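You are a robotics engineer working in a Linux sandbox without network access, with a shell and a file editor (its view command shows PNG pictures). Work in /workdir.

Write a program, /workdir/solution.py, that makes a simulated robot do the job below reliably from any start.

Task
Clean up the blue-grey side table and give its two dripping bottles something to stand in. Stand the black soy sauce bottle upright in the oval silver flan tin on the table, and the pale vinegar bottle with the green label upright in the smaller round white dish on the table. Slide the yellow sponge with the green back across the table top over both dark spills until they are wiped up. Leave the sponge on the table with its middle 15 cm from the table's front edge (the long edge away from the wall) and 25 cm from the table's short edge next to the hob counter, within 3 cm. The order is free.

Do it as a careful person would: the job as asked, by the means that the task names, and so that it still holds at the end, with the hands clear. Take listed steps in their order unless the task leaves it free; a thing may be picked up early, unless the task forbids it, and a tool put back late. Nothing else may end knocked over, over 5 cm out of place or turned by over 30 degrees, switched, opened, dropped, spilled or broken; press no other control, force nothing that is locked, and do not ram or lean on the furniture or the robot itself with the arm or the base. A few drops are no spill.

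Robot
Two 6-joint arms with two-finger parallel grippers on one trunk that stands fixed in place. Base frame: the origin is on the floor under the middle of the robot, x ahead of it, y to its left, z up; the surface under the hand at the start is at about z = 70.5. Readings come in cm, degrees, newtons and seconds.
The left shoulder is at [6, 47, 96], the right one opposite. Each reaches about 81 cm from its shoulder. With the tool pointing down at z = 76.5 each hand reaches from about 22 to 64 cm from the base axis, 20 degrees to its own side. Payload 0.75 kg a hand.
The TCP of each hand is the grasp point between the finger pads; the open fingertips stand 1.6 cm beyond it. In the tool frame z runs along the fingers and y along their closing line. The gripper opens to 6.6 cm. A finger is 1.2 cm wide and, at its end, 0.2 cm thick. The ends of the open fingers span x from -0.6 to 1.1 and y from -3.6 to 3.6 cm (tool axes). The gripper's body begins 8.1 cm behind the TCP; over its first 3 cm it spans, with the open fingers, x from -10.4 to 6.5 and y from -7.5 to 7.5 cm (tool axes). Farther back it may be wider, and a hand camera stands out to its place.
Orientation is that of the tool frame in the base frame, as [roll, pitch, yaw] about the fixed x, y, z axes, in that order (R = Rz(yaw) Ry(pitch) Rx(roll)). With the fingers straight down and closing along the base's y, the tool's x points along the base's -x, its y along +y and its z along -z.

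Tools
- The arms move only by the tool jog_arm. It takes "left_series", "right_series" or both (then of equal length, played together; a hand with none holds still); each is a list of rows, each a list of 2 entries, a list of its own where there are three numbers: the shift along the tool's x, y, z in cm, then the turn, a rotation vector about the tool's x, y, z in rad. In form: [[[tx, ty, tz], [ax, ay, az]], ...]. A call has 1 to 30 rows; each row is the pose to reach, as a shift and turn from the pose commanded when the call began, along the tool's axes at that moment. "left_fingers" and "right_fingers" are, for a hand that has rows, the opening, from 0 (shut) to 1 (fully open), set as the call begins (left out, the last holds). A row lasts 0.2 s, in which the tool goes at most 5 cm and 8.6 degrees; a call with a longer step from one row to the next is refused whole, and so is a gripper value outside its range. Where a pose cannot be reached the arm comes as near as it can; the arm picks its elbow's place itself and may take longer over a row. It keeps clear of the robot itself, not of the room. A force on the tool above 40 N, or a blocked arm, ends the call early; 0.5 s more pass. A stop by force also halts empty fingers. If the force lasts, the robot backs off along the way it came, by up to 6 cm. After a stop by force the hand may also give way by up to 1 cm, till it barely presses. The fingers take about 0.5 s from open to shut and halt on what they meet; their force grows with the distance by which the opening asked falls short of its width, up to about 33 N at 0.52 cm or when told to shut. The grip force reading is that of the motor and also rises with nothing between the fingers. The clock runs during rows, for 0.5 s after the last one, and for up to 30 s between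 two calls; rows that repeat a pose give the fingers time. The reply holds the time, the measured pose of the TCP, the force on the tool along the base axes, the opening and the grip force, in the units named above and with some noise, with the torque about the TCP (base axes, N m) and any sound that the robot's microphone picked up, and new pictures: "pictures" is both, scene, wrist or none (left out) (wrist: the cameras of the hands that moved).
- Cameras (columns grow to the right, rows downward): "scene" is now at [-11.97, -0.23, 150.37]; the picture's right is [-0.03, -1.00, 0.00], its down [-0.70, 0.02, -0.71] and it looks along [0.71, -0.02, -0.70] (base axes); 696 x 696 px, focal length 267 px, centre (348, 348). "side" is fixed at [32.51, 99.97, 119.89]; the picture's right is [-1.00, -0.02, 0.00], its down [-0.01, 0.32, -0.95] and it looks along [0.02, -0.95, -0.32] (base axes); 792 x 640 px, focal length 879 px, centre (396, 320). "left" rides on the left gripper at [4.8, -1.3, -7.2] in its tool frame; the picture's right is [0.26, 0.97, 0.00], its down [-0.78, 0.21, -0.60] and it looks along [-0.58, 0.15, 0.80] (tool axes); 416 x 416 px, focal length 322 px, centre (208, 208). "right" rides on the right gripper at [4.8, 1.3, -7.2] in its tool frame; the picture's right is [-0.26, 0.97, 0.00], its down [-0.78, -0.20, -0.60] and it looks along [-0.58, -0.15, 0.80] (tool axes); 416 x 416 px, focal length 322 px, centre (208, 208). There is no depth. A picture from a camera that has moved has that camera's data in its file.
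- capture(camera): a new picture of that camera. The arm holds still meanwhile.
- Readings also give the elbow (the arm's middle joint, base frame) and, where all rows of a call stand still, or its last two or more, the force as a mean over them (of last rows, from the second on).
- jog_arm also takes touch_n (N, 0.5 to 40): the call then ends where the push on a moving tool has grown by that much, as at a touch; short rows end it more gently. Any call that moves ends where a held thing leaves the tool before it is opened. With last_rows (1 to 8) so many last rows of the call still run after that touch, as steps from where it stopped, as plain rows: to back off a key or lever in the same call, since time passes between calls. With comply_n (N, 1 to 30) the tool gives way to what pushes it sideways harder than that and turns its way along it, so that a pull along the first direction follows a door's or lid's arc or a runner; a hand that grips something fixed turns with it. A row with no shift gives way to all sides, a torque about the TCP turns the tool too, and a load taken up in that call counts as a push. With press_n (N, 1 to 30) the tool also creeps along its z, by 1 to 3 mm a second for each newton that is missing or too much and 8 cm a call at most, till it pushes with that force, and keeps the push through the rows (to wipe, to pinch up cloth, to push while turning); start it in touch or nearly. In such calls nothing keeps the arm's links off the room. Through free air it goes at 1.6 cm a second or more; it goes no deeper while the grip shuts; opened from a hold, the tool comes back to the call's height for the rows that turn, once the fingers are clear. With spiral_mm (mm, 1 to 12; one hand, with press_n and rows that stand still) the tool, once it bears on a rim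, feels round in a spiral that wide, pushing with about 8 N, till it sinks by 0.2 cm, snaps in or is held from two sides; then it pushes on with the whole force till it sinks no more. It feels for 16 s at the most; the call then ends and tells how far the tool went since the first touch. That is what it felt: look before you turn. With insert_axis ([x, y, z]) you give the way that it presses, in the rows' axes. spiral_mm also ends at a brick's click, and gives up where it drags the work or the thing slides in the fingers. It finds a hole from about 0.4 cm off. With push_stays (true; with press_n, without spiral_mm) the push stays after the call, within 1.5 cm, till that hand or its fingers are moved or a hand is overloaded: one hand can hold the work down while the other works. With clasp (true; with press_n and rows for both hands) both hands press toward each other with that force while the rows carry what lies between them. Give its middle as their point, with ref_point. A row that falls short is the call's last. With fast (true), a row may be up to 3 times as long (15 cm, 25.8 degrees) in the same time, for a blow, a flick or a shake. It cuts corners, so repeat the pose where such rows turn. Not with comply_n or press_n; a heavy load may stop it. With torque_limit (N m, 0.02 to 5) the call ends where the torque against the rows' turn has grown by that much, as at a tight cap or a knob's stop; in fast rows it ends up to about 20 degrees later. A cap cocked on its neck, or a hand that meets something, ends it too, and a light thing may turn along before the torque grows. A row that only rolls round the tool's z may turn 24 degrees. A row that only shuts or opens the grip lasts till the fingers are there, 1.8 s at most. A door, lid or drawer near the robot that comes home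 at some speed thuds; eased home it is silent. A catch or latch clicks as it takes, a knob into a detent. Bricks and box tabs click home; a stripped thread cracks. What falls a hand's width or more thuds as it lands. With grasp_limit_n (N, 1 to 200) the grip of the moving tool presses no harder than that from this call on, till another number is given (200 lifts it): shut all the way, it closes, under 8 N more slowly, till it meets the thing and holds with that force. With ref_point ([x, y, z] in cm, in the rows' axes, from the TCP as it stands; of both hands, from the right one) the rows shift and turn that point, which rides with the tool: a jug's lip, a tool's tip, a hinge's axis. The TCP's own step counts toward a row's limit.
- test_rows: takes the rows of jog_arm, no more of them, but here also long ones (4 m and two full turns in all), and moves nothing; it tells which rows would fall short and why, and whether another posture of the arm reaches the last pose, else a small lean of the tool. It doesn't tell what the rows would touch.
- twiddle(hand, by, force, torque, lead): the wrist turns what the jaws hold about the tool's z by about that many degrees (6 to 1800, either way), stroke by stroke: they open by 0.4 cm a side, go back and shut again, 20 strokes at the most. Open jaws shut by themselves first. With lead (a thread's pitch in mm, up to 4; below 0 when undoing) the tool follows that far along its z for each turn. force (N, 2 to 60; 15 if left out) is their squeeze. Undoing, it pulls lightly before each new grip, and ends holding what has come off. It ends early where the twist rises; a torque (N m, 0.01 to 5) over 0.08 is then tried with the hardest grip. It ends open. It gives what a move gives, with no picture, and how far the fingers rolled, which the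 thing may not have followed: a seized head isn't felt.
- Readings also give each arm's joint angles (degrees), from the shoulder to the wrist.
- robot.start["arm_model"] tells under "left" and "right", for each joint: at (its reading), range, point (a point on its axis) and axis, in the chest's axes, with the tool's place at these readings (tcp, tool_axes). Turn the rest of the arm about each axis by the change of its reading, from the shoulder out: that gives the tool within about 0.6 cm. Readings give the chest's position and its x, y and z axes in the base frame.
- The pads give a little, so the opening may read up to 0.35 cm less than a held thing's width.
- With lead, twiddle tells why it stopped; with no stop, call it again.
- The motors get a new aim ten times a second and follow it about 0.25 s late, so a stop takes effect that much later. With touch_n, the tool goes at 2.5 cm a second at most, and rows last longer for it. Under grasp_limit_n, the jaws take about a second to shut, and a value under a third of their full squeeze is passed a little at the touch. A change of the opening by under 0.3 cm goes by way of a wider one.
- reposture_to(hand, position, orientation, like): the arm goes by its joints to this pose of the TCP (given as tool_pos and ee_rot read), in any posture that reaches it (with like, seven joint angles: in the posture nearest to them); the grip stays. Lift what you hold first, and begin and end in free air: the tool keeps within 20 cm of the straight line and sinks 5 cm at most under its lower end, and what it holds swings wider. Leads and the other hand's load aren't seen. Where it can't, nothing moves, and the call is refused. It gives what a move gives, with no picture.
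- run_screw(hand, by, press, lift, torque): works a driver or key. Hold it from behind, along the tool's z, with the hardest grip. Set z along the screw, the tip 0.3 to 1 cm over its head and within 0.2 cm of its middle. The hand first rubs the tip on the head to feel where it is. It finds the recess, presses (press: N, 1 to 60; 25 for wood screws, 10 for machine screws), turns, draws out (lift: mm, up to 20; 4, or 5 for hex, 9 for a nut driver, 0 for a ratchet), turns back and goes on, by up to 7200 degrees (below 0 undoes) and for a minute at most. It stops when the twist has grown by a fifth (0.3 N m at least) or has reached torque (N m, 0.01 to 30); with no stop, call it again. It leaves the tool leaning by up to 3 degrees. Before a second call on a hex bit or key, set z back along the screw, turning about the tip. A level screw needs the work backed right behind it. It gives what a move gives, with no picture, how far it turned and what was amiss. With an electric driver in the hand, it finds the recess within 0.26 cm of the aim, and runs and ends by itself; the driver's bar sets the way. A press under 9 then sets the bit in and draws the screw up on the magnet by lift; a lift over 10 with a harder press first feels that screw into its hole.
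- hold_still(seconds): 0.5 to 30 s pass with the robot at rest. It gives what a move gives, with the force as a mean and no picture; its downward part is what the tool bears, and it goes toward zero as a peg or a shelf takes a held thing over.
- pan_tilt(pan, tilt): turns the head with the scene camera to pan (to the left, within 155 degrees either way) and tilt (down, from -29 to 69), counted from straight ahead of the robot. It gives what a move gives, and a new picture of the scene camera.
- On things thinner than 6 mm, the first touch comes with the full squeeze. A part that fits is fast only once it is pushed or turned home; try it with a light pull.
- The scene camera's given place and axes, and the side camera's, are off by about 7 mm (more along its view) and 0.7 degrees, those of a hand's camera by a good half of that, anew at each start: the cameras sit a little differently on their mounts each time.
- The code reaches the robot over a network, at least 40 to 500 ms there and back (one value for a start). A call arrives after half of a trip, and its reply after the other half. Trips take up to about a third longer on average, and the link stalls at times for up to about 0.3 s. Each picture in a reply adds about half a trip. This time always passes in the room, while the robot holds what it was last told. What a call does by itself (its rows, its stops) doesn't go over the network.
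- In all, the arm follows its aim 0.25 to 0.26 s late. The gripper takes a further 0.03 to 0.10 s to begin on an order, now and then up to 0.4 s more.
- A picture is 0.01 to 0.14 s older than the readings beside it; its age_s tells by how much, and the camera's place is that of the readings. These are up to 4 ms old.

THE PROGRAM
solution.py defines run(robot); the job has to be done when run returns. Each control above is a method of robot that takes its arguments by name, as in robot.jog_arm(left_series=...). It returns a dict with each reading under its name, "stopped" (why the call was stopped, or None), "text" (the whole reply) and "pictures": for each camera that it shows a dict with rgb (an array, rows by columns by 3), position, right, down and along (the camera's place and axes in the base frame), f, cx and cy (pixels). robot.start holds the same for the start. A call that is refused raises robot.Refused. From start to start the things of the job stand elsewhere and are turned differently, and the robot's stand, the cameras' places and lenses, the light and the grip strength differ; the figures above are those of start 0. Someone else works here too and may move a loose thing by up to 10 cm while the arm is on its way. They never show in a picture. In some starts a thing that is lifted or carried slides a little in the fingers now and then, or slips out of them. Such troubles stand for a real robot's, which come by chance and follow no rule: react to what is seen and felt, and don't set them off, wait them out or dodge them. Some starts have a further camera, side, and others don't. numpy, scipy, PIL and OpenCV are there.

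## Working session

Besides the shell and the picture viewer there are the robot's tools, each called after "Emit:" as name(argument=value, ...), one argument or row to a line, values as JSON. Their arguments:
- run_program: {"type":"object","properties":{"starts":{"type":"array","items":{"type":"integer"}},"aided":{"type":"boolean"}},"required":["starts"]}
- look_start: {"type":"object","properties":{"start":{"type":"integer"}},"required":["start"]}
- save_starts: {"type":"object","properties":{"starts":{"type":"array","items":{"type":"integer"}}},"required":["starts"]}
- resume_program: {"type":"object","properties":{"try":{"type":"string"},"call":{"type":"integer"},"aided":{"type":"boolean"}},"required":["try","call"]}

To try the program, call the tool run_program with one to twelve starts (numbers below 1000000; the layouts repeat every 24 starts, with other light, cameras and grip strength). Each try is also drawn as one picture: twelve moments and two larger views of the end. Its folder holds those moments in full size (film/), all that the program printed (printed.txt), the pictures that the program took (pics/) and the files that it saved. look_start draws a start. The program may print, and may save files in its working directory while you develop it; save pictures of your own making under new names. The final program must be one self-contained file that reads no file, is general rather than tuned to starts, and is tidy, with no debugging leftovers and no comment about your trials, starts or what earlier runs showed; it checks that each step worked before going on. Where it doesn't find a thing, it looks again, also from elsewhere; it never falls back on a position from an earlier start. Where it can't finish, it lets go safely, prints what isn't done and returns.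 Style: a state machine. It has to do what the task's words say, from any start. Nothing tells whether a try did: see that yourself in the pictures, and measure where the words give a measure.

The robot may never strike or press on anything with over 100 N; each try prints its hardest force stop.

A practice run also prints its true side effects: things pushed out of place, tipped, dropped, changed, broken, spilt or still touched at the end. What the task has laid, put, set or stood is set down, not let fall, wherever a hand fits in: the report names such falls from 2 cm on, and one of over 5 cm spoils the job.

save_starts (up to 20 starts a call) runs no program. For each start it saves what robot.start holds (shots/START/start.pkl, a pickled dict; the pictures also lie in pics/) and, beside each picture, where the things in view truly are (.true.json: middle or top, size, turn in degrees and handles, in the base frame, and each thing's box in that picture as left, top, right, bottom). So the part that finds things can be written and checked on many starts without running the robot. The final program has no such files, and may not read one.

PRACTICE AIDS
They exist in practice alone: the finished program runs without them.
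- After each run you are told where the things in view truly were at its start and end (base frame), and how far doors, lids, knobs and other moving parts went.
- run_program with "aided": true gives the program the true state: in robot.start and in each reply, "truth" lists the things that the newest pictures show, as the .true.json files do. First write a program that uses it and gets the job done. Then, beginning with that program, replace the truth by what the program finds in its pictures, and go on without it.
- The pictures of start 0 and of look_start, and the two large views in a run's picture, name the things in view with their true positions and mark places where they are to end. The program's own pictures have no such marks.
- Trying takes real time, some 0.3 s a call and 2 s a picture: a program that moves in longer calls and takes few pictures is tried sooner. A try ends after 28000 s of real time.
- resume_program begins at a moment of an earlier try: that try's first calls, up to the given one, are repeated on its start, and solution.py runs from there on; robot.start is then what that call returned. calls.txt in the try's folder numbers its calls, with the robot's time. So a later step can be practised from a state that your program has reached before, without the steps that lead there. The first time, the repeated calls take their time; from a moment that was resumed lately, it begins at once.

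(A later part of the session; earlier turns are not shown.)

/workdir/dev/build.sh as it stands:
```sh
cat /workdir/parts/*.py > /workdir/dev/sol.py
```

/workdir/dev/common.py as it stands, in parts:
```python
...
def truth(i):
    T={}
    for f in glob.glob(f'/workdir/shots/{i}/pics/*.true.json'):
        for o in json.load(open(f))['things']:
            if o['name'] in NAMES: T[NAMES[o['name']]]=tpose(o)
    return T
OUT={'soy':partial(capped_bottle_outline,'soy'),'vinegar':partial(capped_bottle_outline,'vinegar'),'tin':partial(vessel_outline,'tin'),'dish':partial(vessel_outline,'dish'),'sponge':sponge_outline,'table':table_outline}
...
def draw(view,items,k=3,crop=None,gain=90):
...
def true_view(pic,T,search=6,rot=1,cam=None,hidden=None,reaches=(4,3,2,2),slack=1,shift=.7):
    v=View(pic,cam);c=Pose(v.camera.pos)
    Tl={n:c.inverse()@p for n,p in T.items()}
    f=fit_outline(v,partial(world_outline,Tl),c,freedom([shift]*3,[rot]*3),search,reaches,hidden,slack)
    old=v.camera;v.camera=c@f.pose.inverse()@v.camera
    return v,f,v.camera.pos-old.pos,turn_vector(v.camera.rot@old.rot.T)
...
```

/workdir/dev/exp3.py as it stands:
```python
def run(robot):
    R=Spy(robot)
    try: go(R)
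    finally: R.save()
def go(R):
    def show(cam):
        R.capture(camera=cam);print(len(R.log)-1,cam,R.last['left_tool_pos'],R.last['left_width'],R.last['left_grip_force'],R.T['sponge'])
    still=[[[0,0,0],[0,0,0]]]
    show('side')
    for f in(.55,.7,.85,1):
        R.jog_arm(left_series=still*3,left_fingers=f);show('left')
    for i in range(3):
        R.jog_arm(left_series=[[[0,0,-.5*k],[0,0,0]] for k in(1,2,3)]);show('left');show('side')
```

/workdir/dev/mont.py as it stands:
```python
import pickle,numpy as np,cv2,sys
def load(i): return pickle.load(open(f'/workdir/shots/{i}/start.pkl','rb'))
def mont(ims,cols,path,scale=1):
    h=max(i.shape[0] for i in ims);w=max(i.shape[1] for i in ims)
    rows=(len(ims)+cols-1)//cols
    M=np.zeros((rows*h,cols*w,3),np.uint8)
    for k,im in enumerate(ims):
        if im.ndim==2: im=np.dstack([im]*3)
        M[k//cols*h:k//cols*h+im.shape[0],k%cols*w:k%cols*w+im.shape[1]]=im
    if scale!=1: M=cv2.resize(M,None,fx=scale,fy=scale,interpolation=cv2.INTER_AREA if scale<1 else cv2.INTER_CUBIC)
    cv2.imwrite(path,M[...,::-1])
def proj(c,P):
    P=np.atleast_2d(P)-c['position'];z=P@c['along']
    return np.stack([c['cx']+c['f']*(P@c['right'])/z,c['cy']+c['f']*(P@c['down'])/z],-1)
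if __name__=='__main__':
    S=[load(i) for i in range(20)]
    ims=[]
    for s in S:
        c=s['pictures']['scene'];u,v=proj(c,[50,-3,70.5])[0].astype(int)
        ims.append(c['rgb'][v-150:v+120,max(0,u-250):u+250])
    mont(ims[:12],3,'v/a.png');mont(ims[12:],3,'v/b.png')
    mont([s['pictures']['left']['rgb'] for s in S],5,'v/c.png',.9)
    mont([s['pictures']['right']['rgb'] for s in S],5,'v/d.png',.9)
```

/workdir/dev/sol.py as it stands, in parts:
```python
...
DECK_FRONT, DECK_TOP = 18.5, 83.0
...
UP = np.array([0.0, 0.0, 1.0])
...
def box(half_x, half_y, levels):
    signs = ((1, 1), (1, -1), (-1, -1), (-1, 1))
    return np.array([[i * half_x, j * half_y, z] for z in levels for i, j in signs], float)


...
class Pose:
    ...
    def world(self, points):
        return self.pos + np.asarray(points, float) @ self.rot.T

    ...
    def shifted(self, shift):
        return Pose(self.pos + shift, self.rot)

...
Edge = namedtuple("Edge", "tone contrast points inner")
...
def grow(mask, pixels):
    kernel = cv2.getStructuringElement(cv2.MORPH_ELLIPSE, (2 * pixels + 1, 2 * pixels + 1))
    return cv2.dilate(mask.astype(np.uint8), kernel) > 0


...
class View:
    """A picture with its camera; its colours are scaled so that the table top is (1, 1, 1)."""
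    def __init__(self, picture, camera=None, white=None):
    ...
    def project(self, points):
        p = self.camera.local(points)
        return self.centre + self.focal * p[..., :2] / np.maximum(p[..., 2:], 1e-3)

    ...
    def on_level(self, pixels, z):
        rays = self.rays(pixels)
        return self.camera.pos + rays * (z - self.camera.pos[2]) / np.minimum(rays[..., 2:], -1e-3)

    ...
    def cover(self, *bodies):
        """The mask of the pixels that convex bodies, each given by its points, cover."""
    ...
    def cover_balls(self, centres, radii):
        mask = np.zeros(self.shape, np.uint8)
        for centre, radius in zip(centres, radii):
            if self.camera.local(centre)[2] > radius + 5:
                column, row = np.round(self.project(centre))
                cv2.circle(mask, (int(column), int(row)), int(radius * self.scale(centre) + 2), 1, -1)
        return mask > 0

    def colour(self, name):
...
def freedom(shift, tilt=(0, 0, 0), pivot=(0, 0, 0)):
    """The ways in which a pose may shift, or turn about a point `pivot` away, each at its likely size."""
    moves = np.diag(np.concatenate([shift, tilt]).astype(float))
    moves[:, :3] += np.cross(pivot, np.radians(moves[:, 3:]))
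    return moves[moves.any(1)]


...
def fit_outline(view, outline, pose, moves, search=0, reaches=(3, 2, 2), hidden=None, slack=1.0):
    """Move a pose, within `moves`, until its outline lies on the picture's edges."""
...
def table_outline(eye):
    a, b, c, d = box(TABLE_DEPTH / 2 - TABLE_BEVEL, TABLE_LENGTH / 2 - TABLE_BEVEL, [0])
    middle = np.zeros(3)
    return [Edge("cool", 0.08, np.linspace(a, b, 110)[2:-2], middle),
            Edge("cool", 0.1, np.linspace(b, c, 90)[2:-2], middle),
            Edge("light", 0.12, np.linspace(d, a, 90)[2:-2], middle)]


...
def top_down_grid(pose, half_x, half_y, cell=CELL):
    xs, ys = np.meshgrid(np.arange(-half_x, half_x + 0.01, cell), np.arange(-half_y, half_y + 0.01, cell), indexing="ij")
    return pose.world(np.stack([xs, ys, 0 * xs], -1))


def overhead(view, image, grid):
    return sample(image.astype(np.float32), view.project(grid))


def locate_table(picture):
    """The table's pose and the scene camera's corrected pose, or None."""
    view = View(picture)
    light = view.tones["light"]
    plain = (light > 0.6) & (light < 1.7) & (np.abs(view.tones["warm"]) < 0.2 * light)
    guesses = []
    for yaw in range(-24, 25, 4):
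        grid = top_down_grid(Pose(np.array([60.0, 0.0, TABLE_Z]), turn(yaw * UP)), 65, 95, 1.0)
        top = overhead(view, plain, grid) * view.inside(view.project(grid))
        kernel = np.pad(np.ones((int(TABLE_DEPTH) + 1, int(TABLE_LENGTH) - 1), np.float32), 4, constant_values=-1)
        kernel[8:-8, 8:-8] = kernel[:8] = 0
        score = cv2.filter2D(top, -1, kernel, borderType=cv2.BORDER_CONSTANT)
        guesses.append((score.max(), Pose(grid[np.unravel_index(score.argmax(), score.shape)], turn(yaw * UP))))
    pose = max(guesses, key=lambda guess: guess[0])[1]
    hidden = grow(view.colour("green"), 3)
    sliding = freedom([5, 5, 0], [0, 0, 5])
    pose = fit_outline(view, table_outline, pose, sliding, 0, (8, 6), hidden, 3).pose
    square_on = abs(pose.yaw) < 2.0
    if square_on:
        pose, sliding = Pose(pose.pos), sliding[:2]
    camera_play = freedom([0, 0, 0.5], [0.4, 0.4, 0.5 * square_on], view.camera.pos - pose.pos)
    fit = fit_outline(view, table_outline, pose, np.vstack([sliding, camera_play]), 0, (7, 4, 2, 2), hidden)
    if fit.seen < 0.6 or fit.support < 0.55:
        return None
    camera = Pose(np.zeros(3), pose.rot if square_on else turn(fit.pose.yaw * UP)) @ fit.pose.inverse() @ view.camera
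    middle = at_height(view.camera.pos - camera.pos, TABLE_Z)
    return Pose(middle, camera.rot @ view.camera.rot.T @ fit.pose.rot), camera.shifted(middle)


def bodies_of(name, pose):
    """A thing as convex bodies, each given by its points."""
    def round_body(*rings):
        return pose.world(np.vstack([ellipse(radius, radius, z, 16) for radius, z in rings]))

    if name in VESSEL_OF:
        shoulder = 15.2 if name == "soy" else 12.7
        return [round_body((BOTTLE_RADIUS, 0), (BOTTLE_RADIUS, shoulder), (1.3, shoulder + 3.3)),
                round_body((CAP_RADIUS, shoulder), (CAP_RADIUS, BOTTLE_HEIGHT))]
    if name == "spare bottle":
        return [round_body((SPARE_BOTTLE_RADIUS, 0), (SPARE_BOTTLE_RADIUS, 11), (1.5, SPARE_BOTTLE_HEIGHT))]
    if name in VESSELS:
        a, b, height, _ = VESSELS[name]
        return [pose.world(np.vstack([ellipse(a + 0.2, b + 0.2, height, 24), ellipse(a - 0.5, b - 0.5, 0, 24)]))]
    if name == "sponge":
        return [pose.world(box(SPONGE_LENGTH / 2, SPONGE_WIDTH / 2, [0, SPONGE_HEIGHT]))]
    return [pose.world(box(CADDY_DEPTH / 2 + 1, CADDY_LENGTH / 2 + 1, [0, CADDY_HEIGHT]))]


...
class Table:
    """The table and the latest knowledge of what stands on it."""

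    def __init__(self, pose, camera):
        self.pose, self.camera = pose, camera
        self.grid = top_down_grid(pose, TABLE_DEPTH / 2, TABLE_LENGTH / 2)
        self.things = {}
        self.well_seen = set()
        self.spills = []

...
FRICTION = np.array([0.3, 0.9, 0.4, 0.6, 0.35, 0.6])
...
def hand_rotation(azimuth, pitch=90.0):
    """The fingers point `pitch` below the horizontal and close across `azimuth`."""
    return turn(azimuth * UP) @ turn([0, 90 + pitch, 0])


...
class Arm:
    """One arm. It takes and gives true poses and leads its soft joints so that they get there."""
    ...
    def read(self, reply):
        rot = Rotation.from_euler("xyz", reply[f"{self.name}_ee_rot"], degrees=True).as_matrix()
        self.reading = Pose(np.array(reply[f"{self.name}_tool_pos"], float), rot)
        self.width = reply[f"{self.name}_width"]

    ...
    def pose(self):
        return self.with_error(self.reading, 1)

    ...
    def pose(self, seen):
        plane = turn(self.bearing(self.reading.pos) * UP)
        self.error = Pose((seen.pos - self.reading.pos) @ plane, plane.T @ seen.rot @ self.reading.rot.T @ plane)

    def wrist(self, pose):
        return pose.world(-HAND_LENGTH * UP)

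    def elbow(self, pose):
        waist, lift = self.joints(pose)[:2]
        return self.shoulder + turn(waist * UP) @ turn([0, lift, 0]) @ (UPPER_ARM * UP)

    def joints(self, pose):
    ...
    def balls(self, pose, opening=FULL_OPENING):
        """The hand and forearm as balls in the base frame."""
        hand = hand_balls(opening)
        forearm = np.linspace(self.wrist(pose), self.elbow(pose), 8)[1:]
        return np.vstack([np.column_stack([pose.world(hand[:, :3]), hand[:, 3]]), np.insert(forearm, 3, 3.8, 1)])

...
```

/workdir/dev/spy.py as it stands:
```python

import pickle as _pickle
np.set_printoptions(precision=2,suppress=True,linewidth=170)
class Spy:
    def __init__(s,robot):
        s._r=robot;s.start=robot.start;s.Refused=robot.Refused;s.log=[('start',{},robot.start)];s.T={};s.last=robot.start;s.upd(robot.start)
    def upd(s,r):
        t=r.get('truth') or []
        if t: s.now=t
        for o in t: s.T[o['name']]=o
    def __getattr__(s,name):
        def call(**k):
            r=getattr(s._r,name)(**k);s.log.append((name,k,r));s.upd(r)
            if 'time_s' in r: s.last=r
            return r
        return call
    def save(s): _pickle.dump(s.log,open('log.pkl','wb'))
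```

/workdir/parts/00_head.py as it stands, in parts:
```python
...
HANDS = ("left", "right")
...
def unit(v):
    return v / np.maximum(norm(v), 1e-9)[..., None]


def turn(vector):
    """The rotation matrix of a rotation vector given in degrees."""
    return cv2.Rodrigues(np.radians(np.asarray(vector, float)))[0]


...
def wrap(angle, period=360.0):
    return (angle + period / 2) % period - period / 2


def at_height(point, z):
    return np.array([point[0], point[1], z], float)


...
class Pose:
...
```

```bash
cd /workdir; python - <<'E'
import cv2,numpy as np
ims=[cv2.imread('runs/003_start12/film/'+f) for f in('09_94s.png','10_106s.png','11_111s.png')]
print(ims[0].shape)
k=ims[0].shape[0]/696
o=np.hstack([cv2.resize(i[int(340*k):int(460*k),int(170*k):int(290*k)],(480,480),interpolation=cv2.INTER_CUBIC) for i in ims])
cv2.imwrite('v/a.png',np.uint8(255*(o/255)**.6))
E
```

```text
(400, 640, 3)
```

View /workdir/v/a.png

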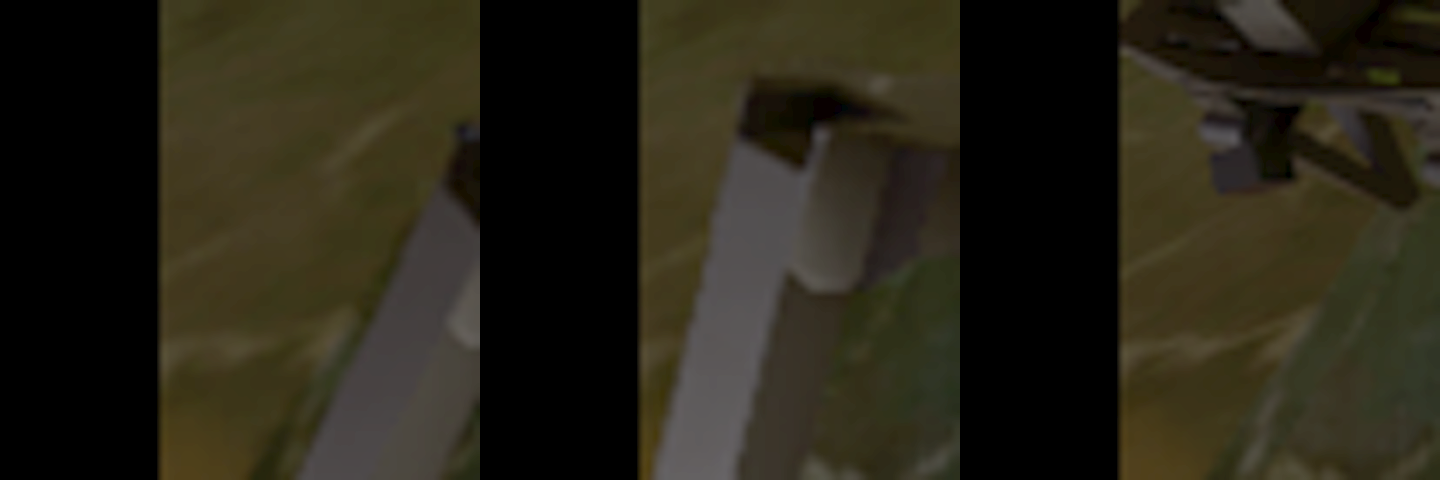

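```bash
cd /workdir/dev; python - <<'E'
s=open('exp3.py').read()
s=s.replace('''    for f in(.55,.7,.85,1):
        R.jog_arm(left_series=still*3,left_fingers=f);show('left')
''','''    show('left')
''')
open('exp3.py','w').write(s)
E
cat sol.py spy.py exp3.py > ../solution.py
```

```text
(no output)
```

Emit:
resume_program(
  try="003_start12",
  call=55,
  aided=true,
)

```text
start 12: the program ran to its end; ended at 108 s after 11 calls; force stops 0; side effects: none; picture: runs/004_start12/film.png
truly, at the start (base frame, cm): soy sauce bottle middle [36.3, -9.1, 81.5], turned -158.0 degrees; flan mould middle [67.7, -16.1, 72.3], turned 139.0 degrees; cane vinegar bottle middle [45.4, -34.1, 81.5], turned 139.0 degrees; dipping dish middle [58.5, -34.8, 71.7], turned 125.0 degrees; sponge middle [63.1, 10.9, 72.1]; side table top top [63.0, -10.0, 70.5], turned 180.0 degrees
truly, at the end (base frame, cm): soy sauce bottle middle [36.3, -9.1, 81.5], turned -158.0 degrees; flan mould middle [67.7, -16.1, 72.3], turned 139.0 degrees; cane vinegar bottle middle [45.4, -34.1, 81.5], turned 139.0 degrees; dipping dish middle [58.5, -34.8, 71.7], turned 125.0 degrees; sponge middle [46.3, 19.5, 72.1]; side table top top [63.0, -10.0, 70.5], turned 180.0 degrees; utensil caddy middle [80.0, 25.0, 79.0], turned 180.0 degrees
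1 side [47.73, 20.07, 73.17] 6.55 0.0 {'name': 'sponge', 'centre': [46.6, 19.5, 72.1], 'corners': [[42.1, 16.4, 70.8], [51.1, 16.6, 70.8], [51.0, 22.6, 73.4], [42.0, 22.4, 73.4]], 'top_z': 73.7}
2 left [47.73, 20.07, 73.17] 6.55 0.0 {'name': 'sponge', 'centre': [46.6, 19.5, 72.1], 'corners': [[42.1, 16.4, 70.8], [51.1, 16.6, 70.8], [51.0, 22.6, 73.4], [42.0, 22.4, 73.4]], 'top_z': 73.7}
4 left [47.21, 19.89, 73.15] 6.55 0.0 {'name': 'sponge', 'centre': [46.3, 19.3, 72.1], 'corners': [[41.8, 16.3, 70.8], [50.8, 16.3, 70.8], [50.8, 22.3, 70.8], [41.8, 22.3, 73.4]], 'top_z': 73.7}
5 side [47.21, 19.89, 73.15] 6.55 0.0 {'name': 'sponge', 'centre': [46.3, 19.3, 72.1], 'corners': [[41.8, 16.3, 70.8], [50.8, 16.3, 70.8], [50.8, 22.3, 70.8], [41.8, 22.3, 73.4]], 'top_z': 73.7}
7 left [46.84, 19.99, 73.87] 6.55 0.1 {'name': 'sponge', 'centre': [46.3, 19.5, 72.2], 'corners': [[41.8, 16.5, 70.9], [50.7, 16.4, 70.9], [50.8, 22.4, 73.4], [41.8, 22.6, 73.4]], 'top_z': 73.8}
8 side [46.84, 19.99, 73.87] 6.55 0.1 {'name': 'sponge', 'centre': [46.3, 19.5, 72.1], 'corners': [[41.8, 16.5, 70.9], [50.7, 16.4, 70.9], [50.8, 22.4, 73.4], [41.8, 22.5, 73.4]], 'top_z': 73.8}
10 left [46.98, 19.88, 75.35] 6.54 0.1 {'name': 'sponge', 'centre': [46.3, 19.5, 72.1], 'corners': [[41.8, 16.5, 73.4], [50.7, 16.4, 73.4], [50.8, 22.4, 73.4], [41.8, 22.5, 73.4]], 'top_z': 73.7}
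11 side [46.98, 19.88, 75.35] 6.54 0.1 {'name': 'sponge', 'centre': [46.3, 19.5, 72.1], 'corners': [[41.8, 16.5, 73.4], [50.7, 16.4, 73.4], [50.8, 22.4, 73.4], [41.8, 22.5, 73.4]], 'top_z': 73.7}
```

```bash
cd /workdir/dev; cat > t12.py <<'E'
from common import *
import types
def series(path,h):
    L=pickle.load(open(path+'/log.pkl','rb'))
    a=Arm(types.SimpleNamespace(start=L[0][2]),h);c=Pose(a.command.pos,hand_rotation(0));out=[]
    for i,(n,k,r) in enumerate(L):
        if n=='reposture_to' and k['hand']==h: c=Pose(np.array(k['position']),Rotation.from_euler('xyz',k['orientation'],degrees=True).as_matrix());a.read(r)
        if n=='jog_arm' and h+'_series' in k:
            q0=a.joints(a.reading);qs=[a.joints(c)]+[a.joints(c@Pose(np.array(d,float),turn(np.degrees(w)))) for d,w in k[h+'_series']]
            d,w=k[h+'_series'][-1];c=c@Pose(np.array(d,float),turn(np.degrees(w)));a.read(r);q=a.joints(a.reading)
            s=np.zeros(6)
            for u,v in zip(qs,qs[1:]): s=np.clip(s+wrap(v-u,180)/FRICTION,-1,1)
            s*=np.abs(q-q0)>.3
            p=a.reading;o=unit(at_height(a.wrist(p)-a.shoulder,0))
            lev=[(x-a.shoulder)@o/100 for x in(a.elbow(p),a.wrist(p),p.pos)]
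            out.append((i,wrap(q-qs[-1],180),s,lev,a.width,p.pos[2]))
    return out
if __name__=='__main__':
  for path,h,skip in(('../runs/003_start12','left',[10,12,33,34,38,39,41,46,47,48,49,50,51,54,55]),('../runs/002_start0','right',[])):
    D=[d for d in series(path,h) if d[0] not in skip and not(h=='right' and d[4]<3)]
    for j in range(6):
        E=[d for d in D if abs(d[2][j])>.95]
        if len(E)<4: continue
        lev=lambda d:{1:[d[3][1]-.35],2:[d[3][2]-d[3][0]-.3],4:[d[3][2]-d[3][1]]}.get(j,[])
        A=np.array([[1,-d[2][j]]+lev(d) for d in E]);y=np.array([d[1][j] for d in E]);x=np.linalg.lstsq(A,y,rcond=None)[0]
        print(h,j,x,'res',(y-A@x))
E
python t12.py
```

```text
left 0 [-0.    0.05] res [-0.14  0.   -0.06 -0.26  0.06 -0.08 -0.06 -0.07 -0.06  0.07  0.21  0.01  0.11  0.27]
left 1 [0.6  1.05 5.  ] res [-0.74 -0.41  0.03 -0.08  0.57  0.03 -0.41  0.38  0.38 -0.17 -0.33  0.51  0.31 -0.01 -0.17 -0.05  0.21 -0.03  0.04 -0.04]
left 2 [0.41 0.37 1.54] res [-0.5   0.62 -0.36 -0.28  0.17  0.32 -0.3  -0.16  0.81 -0.38 -0.16  0.18 -0.12  0.33 -0.21  0.15 -0.12]
left 3 [-0.08  0.08] res [ 0.38 -0.04 -0.47  0.1   0.09 -0.01 -0.1   0.05]
left 4 [0.07 0.19 1.9 ] res [ 0.49 -0.4   0.18  0.03 -0.18 -0.4   0.33  0.06 -0.14 -0.62  0.37  0.21  0.13 -0.23 -0.23  0.35 -0.21  0.22  0.06]
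left 5 [0.04 0.12] res [ 0.18  0.6  -0.26 -0.31 -0.15 -0.18 -0.16  0.06  0.08  0.01 -0.05  0.1   0.09]
right 0 [0.08 0.11] res [-0.86 -0.36  0.31  0.52 -0.44  0.36  0.23  0.24]
right 1 [-0.07  0.91  4.44] res [ 0.3   0.57 -0.31 -0.22  0.12  0.2  -0.27  0.01 -0.08  0.03 -0.22 -0.13]
right 2 [0.37 0.52 2.51] res [-0.26 -0.32  0.04  0.08  0.1   0.37  0.11 -0.34  0.37 -0.18 -0.01  0.13 -0.11]
right 3 [-4.51  2.16] res [  3.33  15.21 -39.91 -33.73   9.09   4.79   4.06   7.29  15.2    6.26  -5.71   9.11   5.04]
right 4 [ 0.65  0.2  -0.13] res [ 0.    0.26  0.68  0.19  0.12 -0.6  -0.38  0.35 -0.26  0.14 -0.53  0.03]
right 5 [4.18 1.78] res [ -6.53  -3.51 -14.98  40.84  33.72  -8.63  -4.35  -3.38  -6.79 -15.23  -5.36   6.77  -8.22  -4.35]
```

```bash
cd /workdir/dev; cat >> common.py <<'E'
import types
def arms_of(s,r=None):
    A=[Arm(types.SimpleNamespace(start=s),h) for h in HANDS]
    if r is not None:
        for a in A: a.read(r)
    return A
def robot_mask(v,A):
    b=np.vstack([a.balls(a.pose) for a in A]);return v.cover_balls(b[:,:3],b[:,3])
E
cat > t13.py <<'E'
from common import *
# profiles across the true table edges, camera fitted on objects + table
ims=[]
for i in (1,4,7,12,16,17):
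    s=load(i);T=truth(i);pic=s['pictures']['scene'];hid=robot_mask(View(pic),arms_of(s))
    v,f,dp,dr=true_view(pic,T,hidden=hid|grow(View(pic).colour('green')&~View(pic).colour('pad green'),3))
    g=top_down_grid(T['table'],38,62,.2);im=np.clip(overhead(v,v.rgb,g)*100,0,255).astype(np.uint8)
    for x in(-31,31): im[int(round((x+38)/.2)),::12]=(255,0,0)
    for y in(-55,55): im[::12,int(round((y+62)/.2))]=(255,0,0)
    ims.append(im[::-1,::-1]);print(i,dp,dr)
mont(ims,2,'/workdir/v/a.png')
E
python t13.py
```

```text
1 [-0.   -0.23  0.8 ] [ 0.56  0.7  -0.71]
4 [0.13 0.29 0.45] [0.07 0.44 0.13]
7 [-0.44  0.53 -0.12] [ 0.21  0.26 -0.33]
12 [-0.24 -0.08  0.11] [ 0.22 -0.27 -0.24]
16 [ 0.46 -0.12  0.56] [ 0.06 -0.04 -0.01]
17 [-1.03 -0.28  0.43] [ 0.09  0.34 -0.8 ]
```

View /workdir/v/a.png

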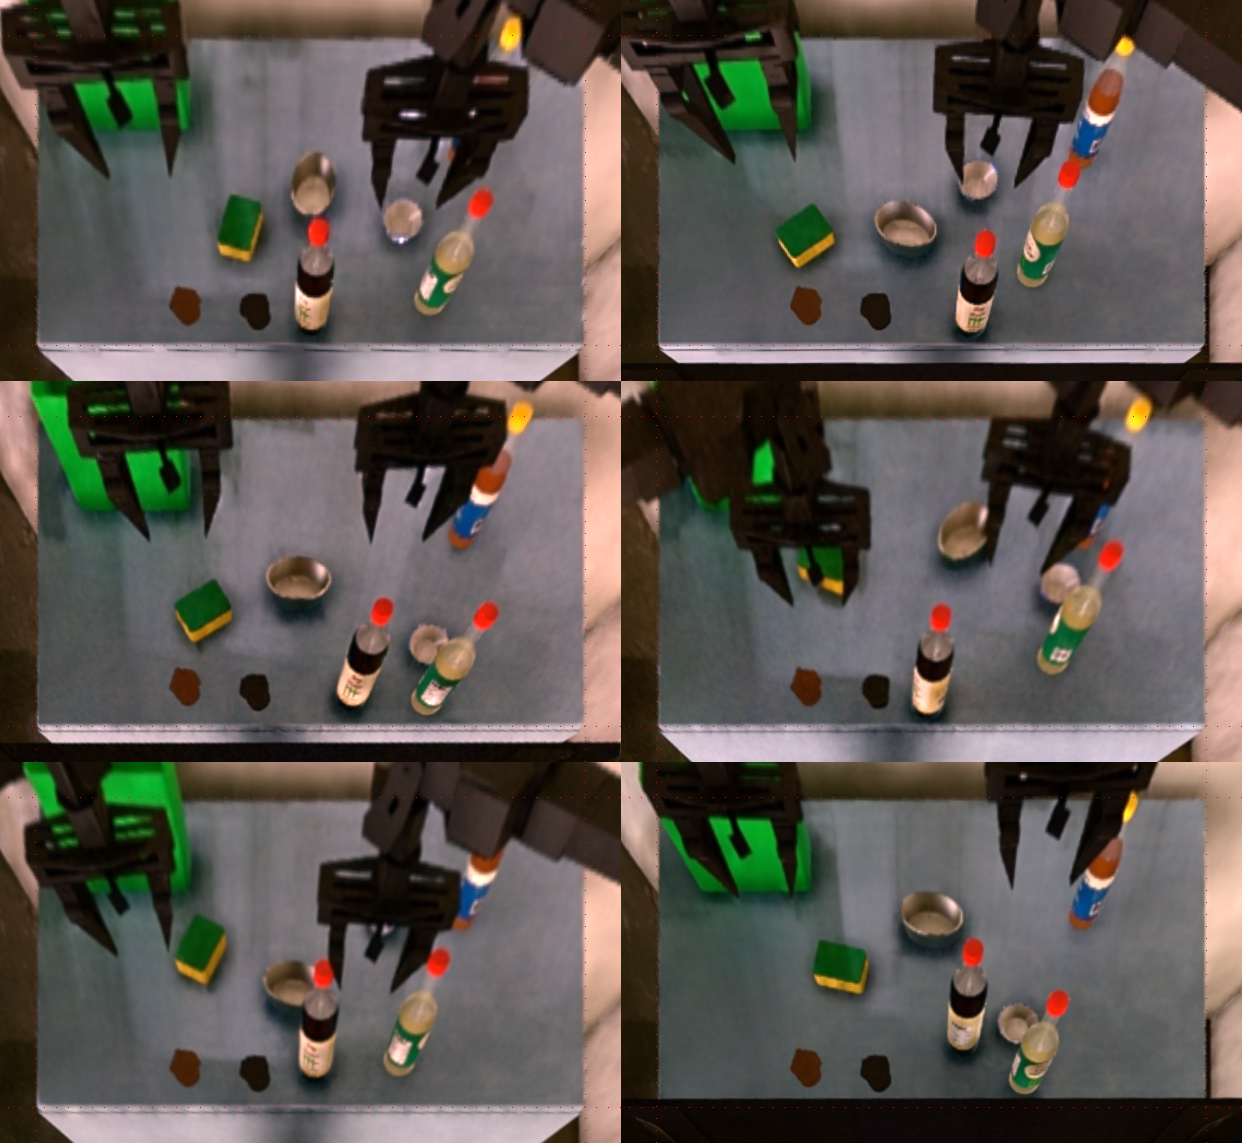

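```bash
cd /workdir; python - <<'E'
p='parts/20_outlines.py';s=open(p).read()
s=s.replace('''            Edge("light", 0.12, np.linspace(d, a, 90)[2:-2], middle)]''','''            Edge("dark", 0.12, np.linspace(c, d, 80)[2:-2], middle),
            Edge("light", 0.12, np.linspace(d, a, 90)[2:-2], middle)]''')
open(p,'w').write(s)
p='parts/30_table.py';s=open(p).read()
s=s.replace('def locate_table(picture):','def locate_table(view, hidden):').replace('''    view = View(picture)
    light =''','''    light =''').replace('hidden = grow(view.colour("green"), 3)','hidden = hidden | grow(view.colour("green"), 3)')
s=s.replace('fit.seen < 0.6 or','fit.seen < 0.45 or')
open(p,'w').write(s)
p='dev/common.py';s=open(p).read()
s=s.replace("return v.cover_balls(b[:,:3],b[:,3])","return v.cover_balls(b[:,:3],b[:,3])|v.cover(box(8,70,[DECK_TOP])+[DECK_FRONT-7.5,0,0])")
open(p,'w').write(s)
E
sh dev/build.sh; cd dev; cat > t14.py <<'E'
from common import *
import sol
S=[(load(i),truth(i)) for i in range(20)]
def mk(back,front,side):
    def table_outline(eye):
        a,b,c,d=np.array([[back,side,0],[back,-side,0],[-front,-side,0],[-front,side,0]]);m=np.zeros(3)
        return [Edge("cool", 0.08, np.linspace(a, b, 110)[2:-2], m),Edge("cool", 0.1, np.linspace(b, c, 90)[2:-2], m),Edge("dark", 0.12, np.linspace(c, d, 80)[2:-2], m),Edge("light", 0.12, np.linspace(d, a, 90)[2:-2], m)]
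    return table_outline
for par in((30.65,30.65,54.65),(30.5,30.5,54.5),(31,30.5,54.6)):
    sol.table_outline=mk(*par);E=[]
    for s,T in S:
        pic=s['pictures']['scene'];v=View(pic);hid=robot_mask(v,arms_of(s));r=locate_table(v,hid)
        if r is None: print('none');continue
        v=View(pic,r[1]);e=[(r[0].pos-T['table'].pos)[:2]]
        for n in('soy','tin'):
            f=fit_outline(v,OUT[n],T[n].shifted(np.r_[e[0],0]),freedom([1,1,0]),4,hidden=hid);e.append((f.pose.pos-T[n].pos)[:2]-e[0])
        E.append(np.ravel(e))
    E=np.array(E);print(par,'mean',E.mean(0),'sd',E.std(0),'max',np.abs(E).max(0))
print(E.T)
E
python t14.py
```

```text
none
(30.65, 30.65, 54.65) mean [-0.48 -0.81  0.38  0.29  0.19  0.15] sd [1.7  0.87 1.04 0.29 0.85 0.21] max [2.98 2.9  1.8  1.13 1.35 0.73]
(30.5, 30.5, 54.5) mean [-0.82 -0.78  0.47  0.29  0.18  0.13] sd [1.66 0.86 1.03 0.28 0.86 0.21] max [3.34 2.73 1.93 1.08 1.39 0.67]
(31, 30.5, 54.6) mean [-0.71 -0.68  0.62  0.25  0.4   0.14] sd [1.54 0.85 0.94 0.28 0.76 0.21] max [3.02 2.92 1.92 1.13 1.5  0.72]
[[-2.68 -0.04  2.38 -1.48 -2.29 -0.02 -2.45 -1.67  0.16  0.38 -0.44 -0.54 -2.68 -3.02 -0.41 -2.45 -0.48  1.02  2.06  0.37]
 [-1.25 -0.26 -1.4  -0.85 -2.92 -0.01 -0.44 -1.17  0.83 -1.65  0.4  -0.61 -1.55 -0.33 -0.99 -1.09  0.08  0.3  -0.83  0.18]
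 [ 1.77  0.13 -0.62  1.1   1.68  0.17  1.73  1.73  0.04  0.05  0.36  0.07  1.92  1.65  0.19  1.87  0.09  0.16 -1.08 -0.65]
 [ 0.29  0.24  0.44  0.52  1.13 -0.04  0.21  0.23 -0.07  0.36 -0.16  0.08  0.58  0.15  0.34  0.41  0.02  0.05  0.21 -0.  ]
 [ 1.39 -0.01 -0.33  0.29  1.41 -0.1   1.39  1.43 -0.05  0.24  0.27 -0.14  1.2   1.27 -0.12  1.5  -0.14  0.05 -0.87 -0.66]
 [ 0.23  0.19  0.25  0.46  0.72  0.03  0.04  0.14 -0.09  0.05 -0.18  0.01  0.42  0.06  0.26  0.26 -0.02 -0.02 -0.01 -0.09]]
```

```bash
cd /workdir; python - <<'E'
p='parts/30_table.py';s=open(p).read()
a=s.index('    sliding = freedom([5, 5, 0]');b=s.index('def bodies_of')
s=s[:a]+'''    fit = fit_outline(view, table_outline, pose, freedom([5, 5, 0], [0, 0, 5]), 0, (9, 7, 7), hidden, 6)
    return fit.pose if fit.seen > 0.45 and fit.support > 0.6 else None


'''+s[b:]
s=s.replace('''"""The table's pose and the scene camera's corrected pose, or None."""''','''"""The pose of the table's top, x toward the wall, or None."""''')
s=s.replace('''    def __init__(self, pose, camera):
        self.pose, self.camera = pose, camera
''','''    def __init__(self, pose):
        self.pose = pose
''')
open(p,'w').write(s)
E
sh dev/build.sh; cd dev; cat > t14.py <<'E'
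from common import *
import sol
S=[(load(i),truth(i)) for i in range(20)]
E=[];ims=[]
for s,T in S:
    pic=s['pictures']['scene'];v=View(pic);hid=robot_mask(v,arms_of(s));r=locate_table(v,hid)
    if r is None: print('none');continue
    tv=true_view(pic,{n:p for n,p in T.items() if n!='table'},hidden=hid,rot=.5,shift=.5)[0]
    m=T['table'].pos+[-16,30,0];ms=v.on_level(tv.project(m),70.5)
    E.append(np.r_[(Table(r).mark-ms)[:2],(ms-m)[:2],r.yaw])
    ims.append(draw(tv,[(OUT['vinegar'],T['vinegar'])],4,(T['vinegar'].pos+UP*10,30,42)))
E=np.array(E);print('mean',E.mean(0),'sd',E.std(0),'max',np.abs(E).max(0))
print(E.T);mont(ims,7,'/workdir/v/a.png',.9)
E
python t14.py
```

```text
mean [-0.55 -0.14  0.47  0.04  0.31] sd [0.83 0.25 0.79 0.57 0.74] max [2.09 0.66 2.02 1.32 2.05]
[[-1.41 -0.03 -2.09 -0.74 -1.51 -0.14 -1.54 -1.31 -0.19  0.03  0.04  0.03 -1.1  -1.53 -0.28 -1.15  0.1   0.09  0.54  1.13]
 [-0.15 -0.35  0.27 -0.18 -0.18 -0.42 -0.1  -0.27  0.18 -0.61  0.2   0.04 -0.1  -0.1  -0.66 -0.04  0.16 -0.3  -0.21  0.01]
 [-0.19  0.42 -0.17  0.5   0.44  1.31  0.87  0.87  1.42  2.02  0.89 -0.85 -0.65 -0.07  1.45  0.3  -1.    0.96  0.96 -0.07]
 [-0.55  0.17 -0.58  0.15 -0.55  0.72 -0.14 -0.4   1.32 -0.77  0.16 -0.5  -0.08  0.68  0.   -0.6  -0.1   0.87  0.31  0.67]
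 [-0.07  0.78  2.05  0.11  0.21  0.86 -0.14  0.25 -0.55 -0.   -1.28  0.07  1.16  0.24 -0.07 -0.32  0.06  1.3   1.43  0.23]]
```

View /workdir/v/a.png

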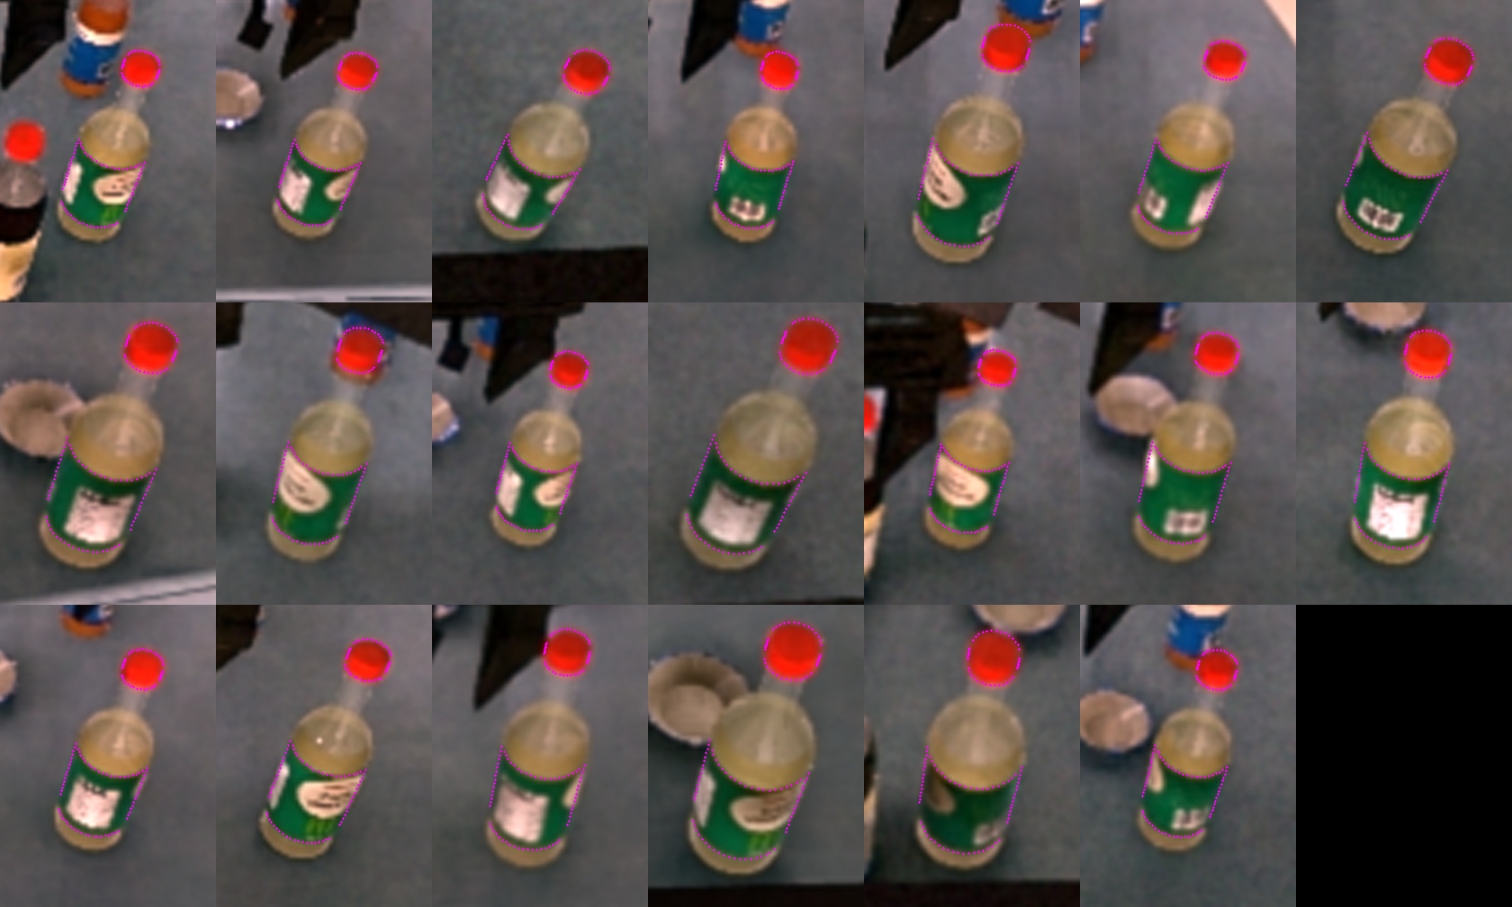

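```bash
cd /workdir; python - <<'E'
p='parts/20_outlines.py';s=open(p).read()
s=s.replace('''            Edge("dark", 0.12, np.linspace(c, d, 80)[2:-2], middle),
''','')
open(p,'w').write(s)
E
sh dev/build.sh; cd dev; cat > t14.py <<'E'
from common import *
import sol,os
if not os.path.exists('tv.pkl'):
    C=[]
    for i in range(20):
        s=load(i);T=truth(i);pic=s['pictures']['scene'];hid=robot_mask(View(pic),arms_of(s))
        C.append(true_view(pic,{n:p for n,p in T.items() if n!='table'},hidden=hid,rot=.5,shift=.5)[0].camera)
    pickle.dump([(c.pos,c.rot) for c in C],open('tv.pkl','wb'))
C=[Pose(*c) for c in pickle.load(open('tv.pkl','rb'))]
E=[]
for i in range(20):
    s=load(i);T=truth(i)
    pic=s['pictures']['scene'];v=View(pic);hid=grow(robot_mask(v,arms_of(s))&v.colour('black'),4);r=locate_table(v,hid)
    if r is None: print('none');continue
    tv=View(pic,C[i]);m=T['table'].pos+[-16,30,0];ms=v.on_level(tv.project(m),70.5)
    hid|=grow(v.colour('green'),3)
    f=fit_outline(v,table_outline,r,np.vstack([freedom([5,5,0],[0,0,5]),freedom([0,0,.6],[.5,.5,0],v.camera.pos-r.pos)]),0,(5,3,2),hid)
    m2=v.on_level(v.project(f.pose.world([-16,30,0])),70.5)
    g=top_down_grid(r@Pose(np.array([-31,30,0.])),5,20,.25);prof=np.median(overhead(v,v.tones['light'],g),1)[::-1]
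    k=np.argmax(np.abs(prof[3:]/prof[:-3]-1)>.1);fr=-26-(k+3)*.25
    E.append(np.r_[(Table(r).mark-ms)[:2],(m2-ms)[:2],r.yaw,f.support,(Table(r).mark-ms)[0]+fr+30.5 if prof[k+3]>prof[k] else np.nan])
E=np.array(E);print('mean',np.nanmean(E,0),'sd',np.nanstd(E,0))
print(E.T)
E
python t14.py
```

```text
mean [ 0.56 -0.16  0.6  -0.14  0.29  0.84  0.07] sd [1.12 0.22 0.36 0.15 0.95 0.07 0.14]
[[ 0.03  1.04 -2.03  0.71  0.57  2.7   0.22  1.26  0.75  2.41 -0.01 -0.51 -0.54  0.33  2.7   0.04 -0.37  0.07  0.69  1.13]
 [-0.16 -0.37  0.1  -0.32 -0.23 -0.33 -0.22 -0.22  0.14 -0.57  0.2  -0.04 -0.02 -0.1  -0.6  -0.04  0.12 -0.31 -0.17  0.02]
 [-0.27  0.7   0.72  1.25  0.92  0.62  0.48  0.81  0.47  1.14  0.07  0.41  0.52  0.16  0.85  0.31  0.62  0.43  0.77  0.98]
 [ 0.04 -0.23 -0.4  -0.3  -0.25 -0.08 -0.14 -0.12 -0.1  -0.15  0.08  0.03 -0.15  0.02 -0.22 -0.22 -0.01 -0.51 -0.09 -0.08]
 [-0.18  0.74  2.74  1.41  0.64 -0.72  0.47 -0.16 -0.65 -0.66 -1.25  1.13  0.65  0.22 -1.11 -0.47  0.66  1.31  0.85  0.2 ]
 [ 0.88  0.93  0.71  0.71  0.83  0.86  0.74  0.83  0.81  0.85  0.83  0.79  0.94  0.83  0.93  0.86  0.93  0.74  0.81  0.9 ]
 [ 0.03  0.04   nan -0.04  0.07 -0.05 -0.03  0.01 -0.   -0.09   nan  0.24  0.21  0.08 -0.05  0.29  0.38   nan   nan   nan]]
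```

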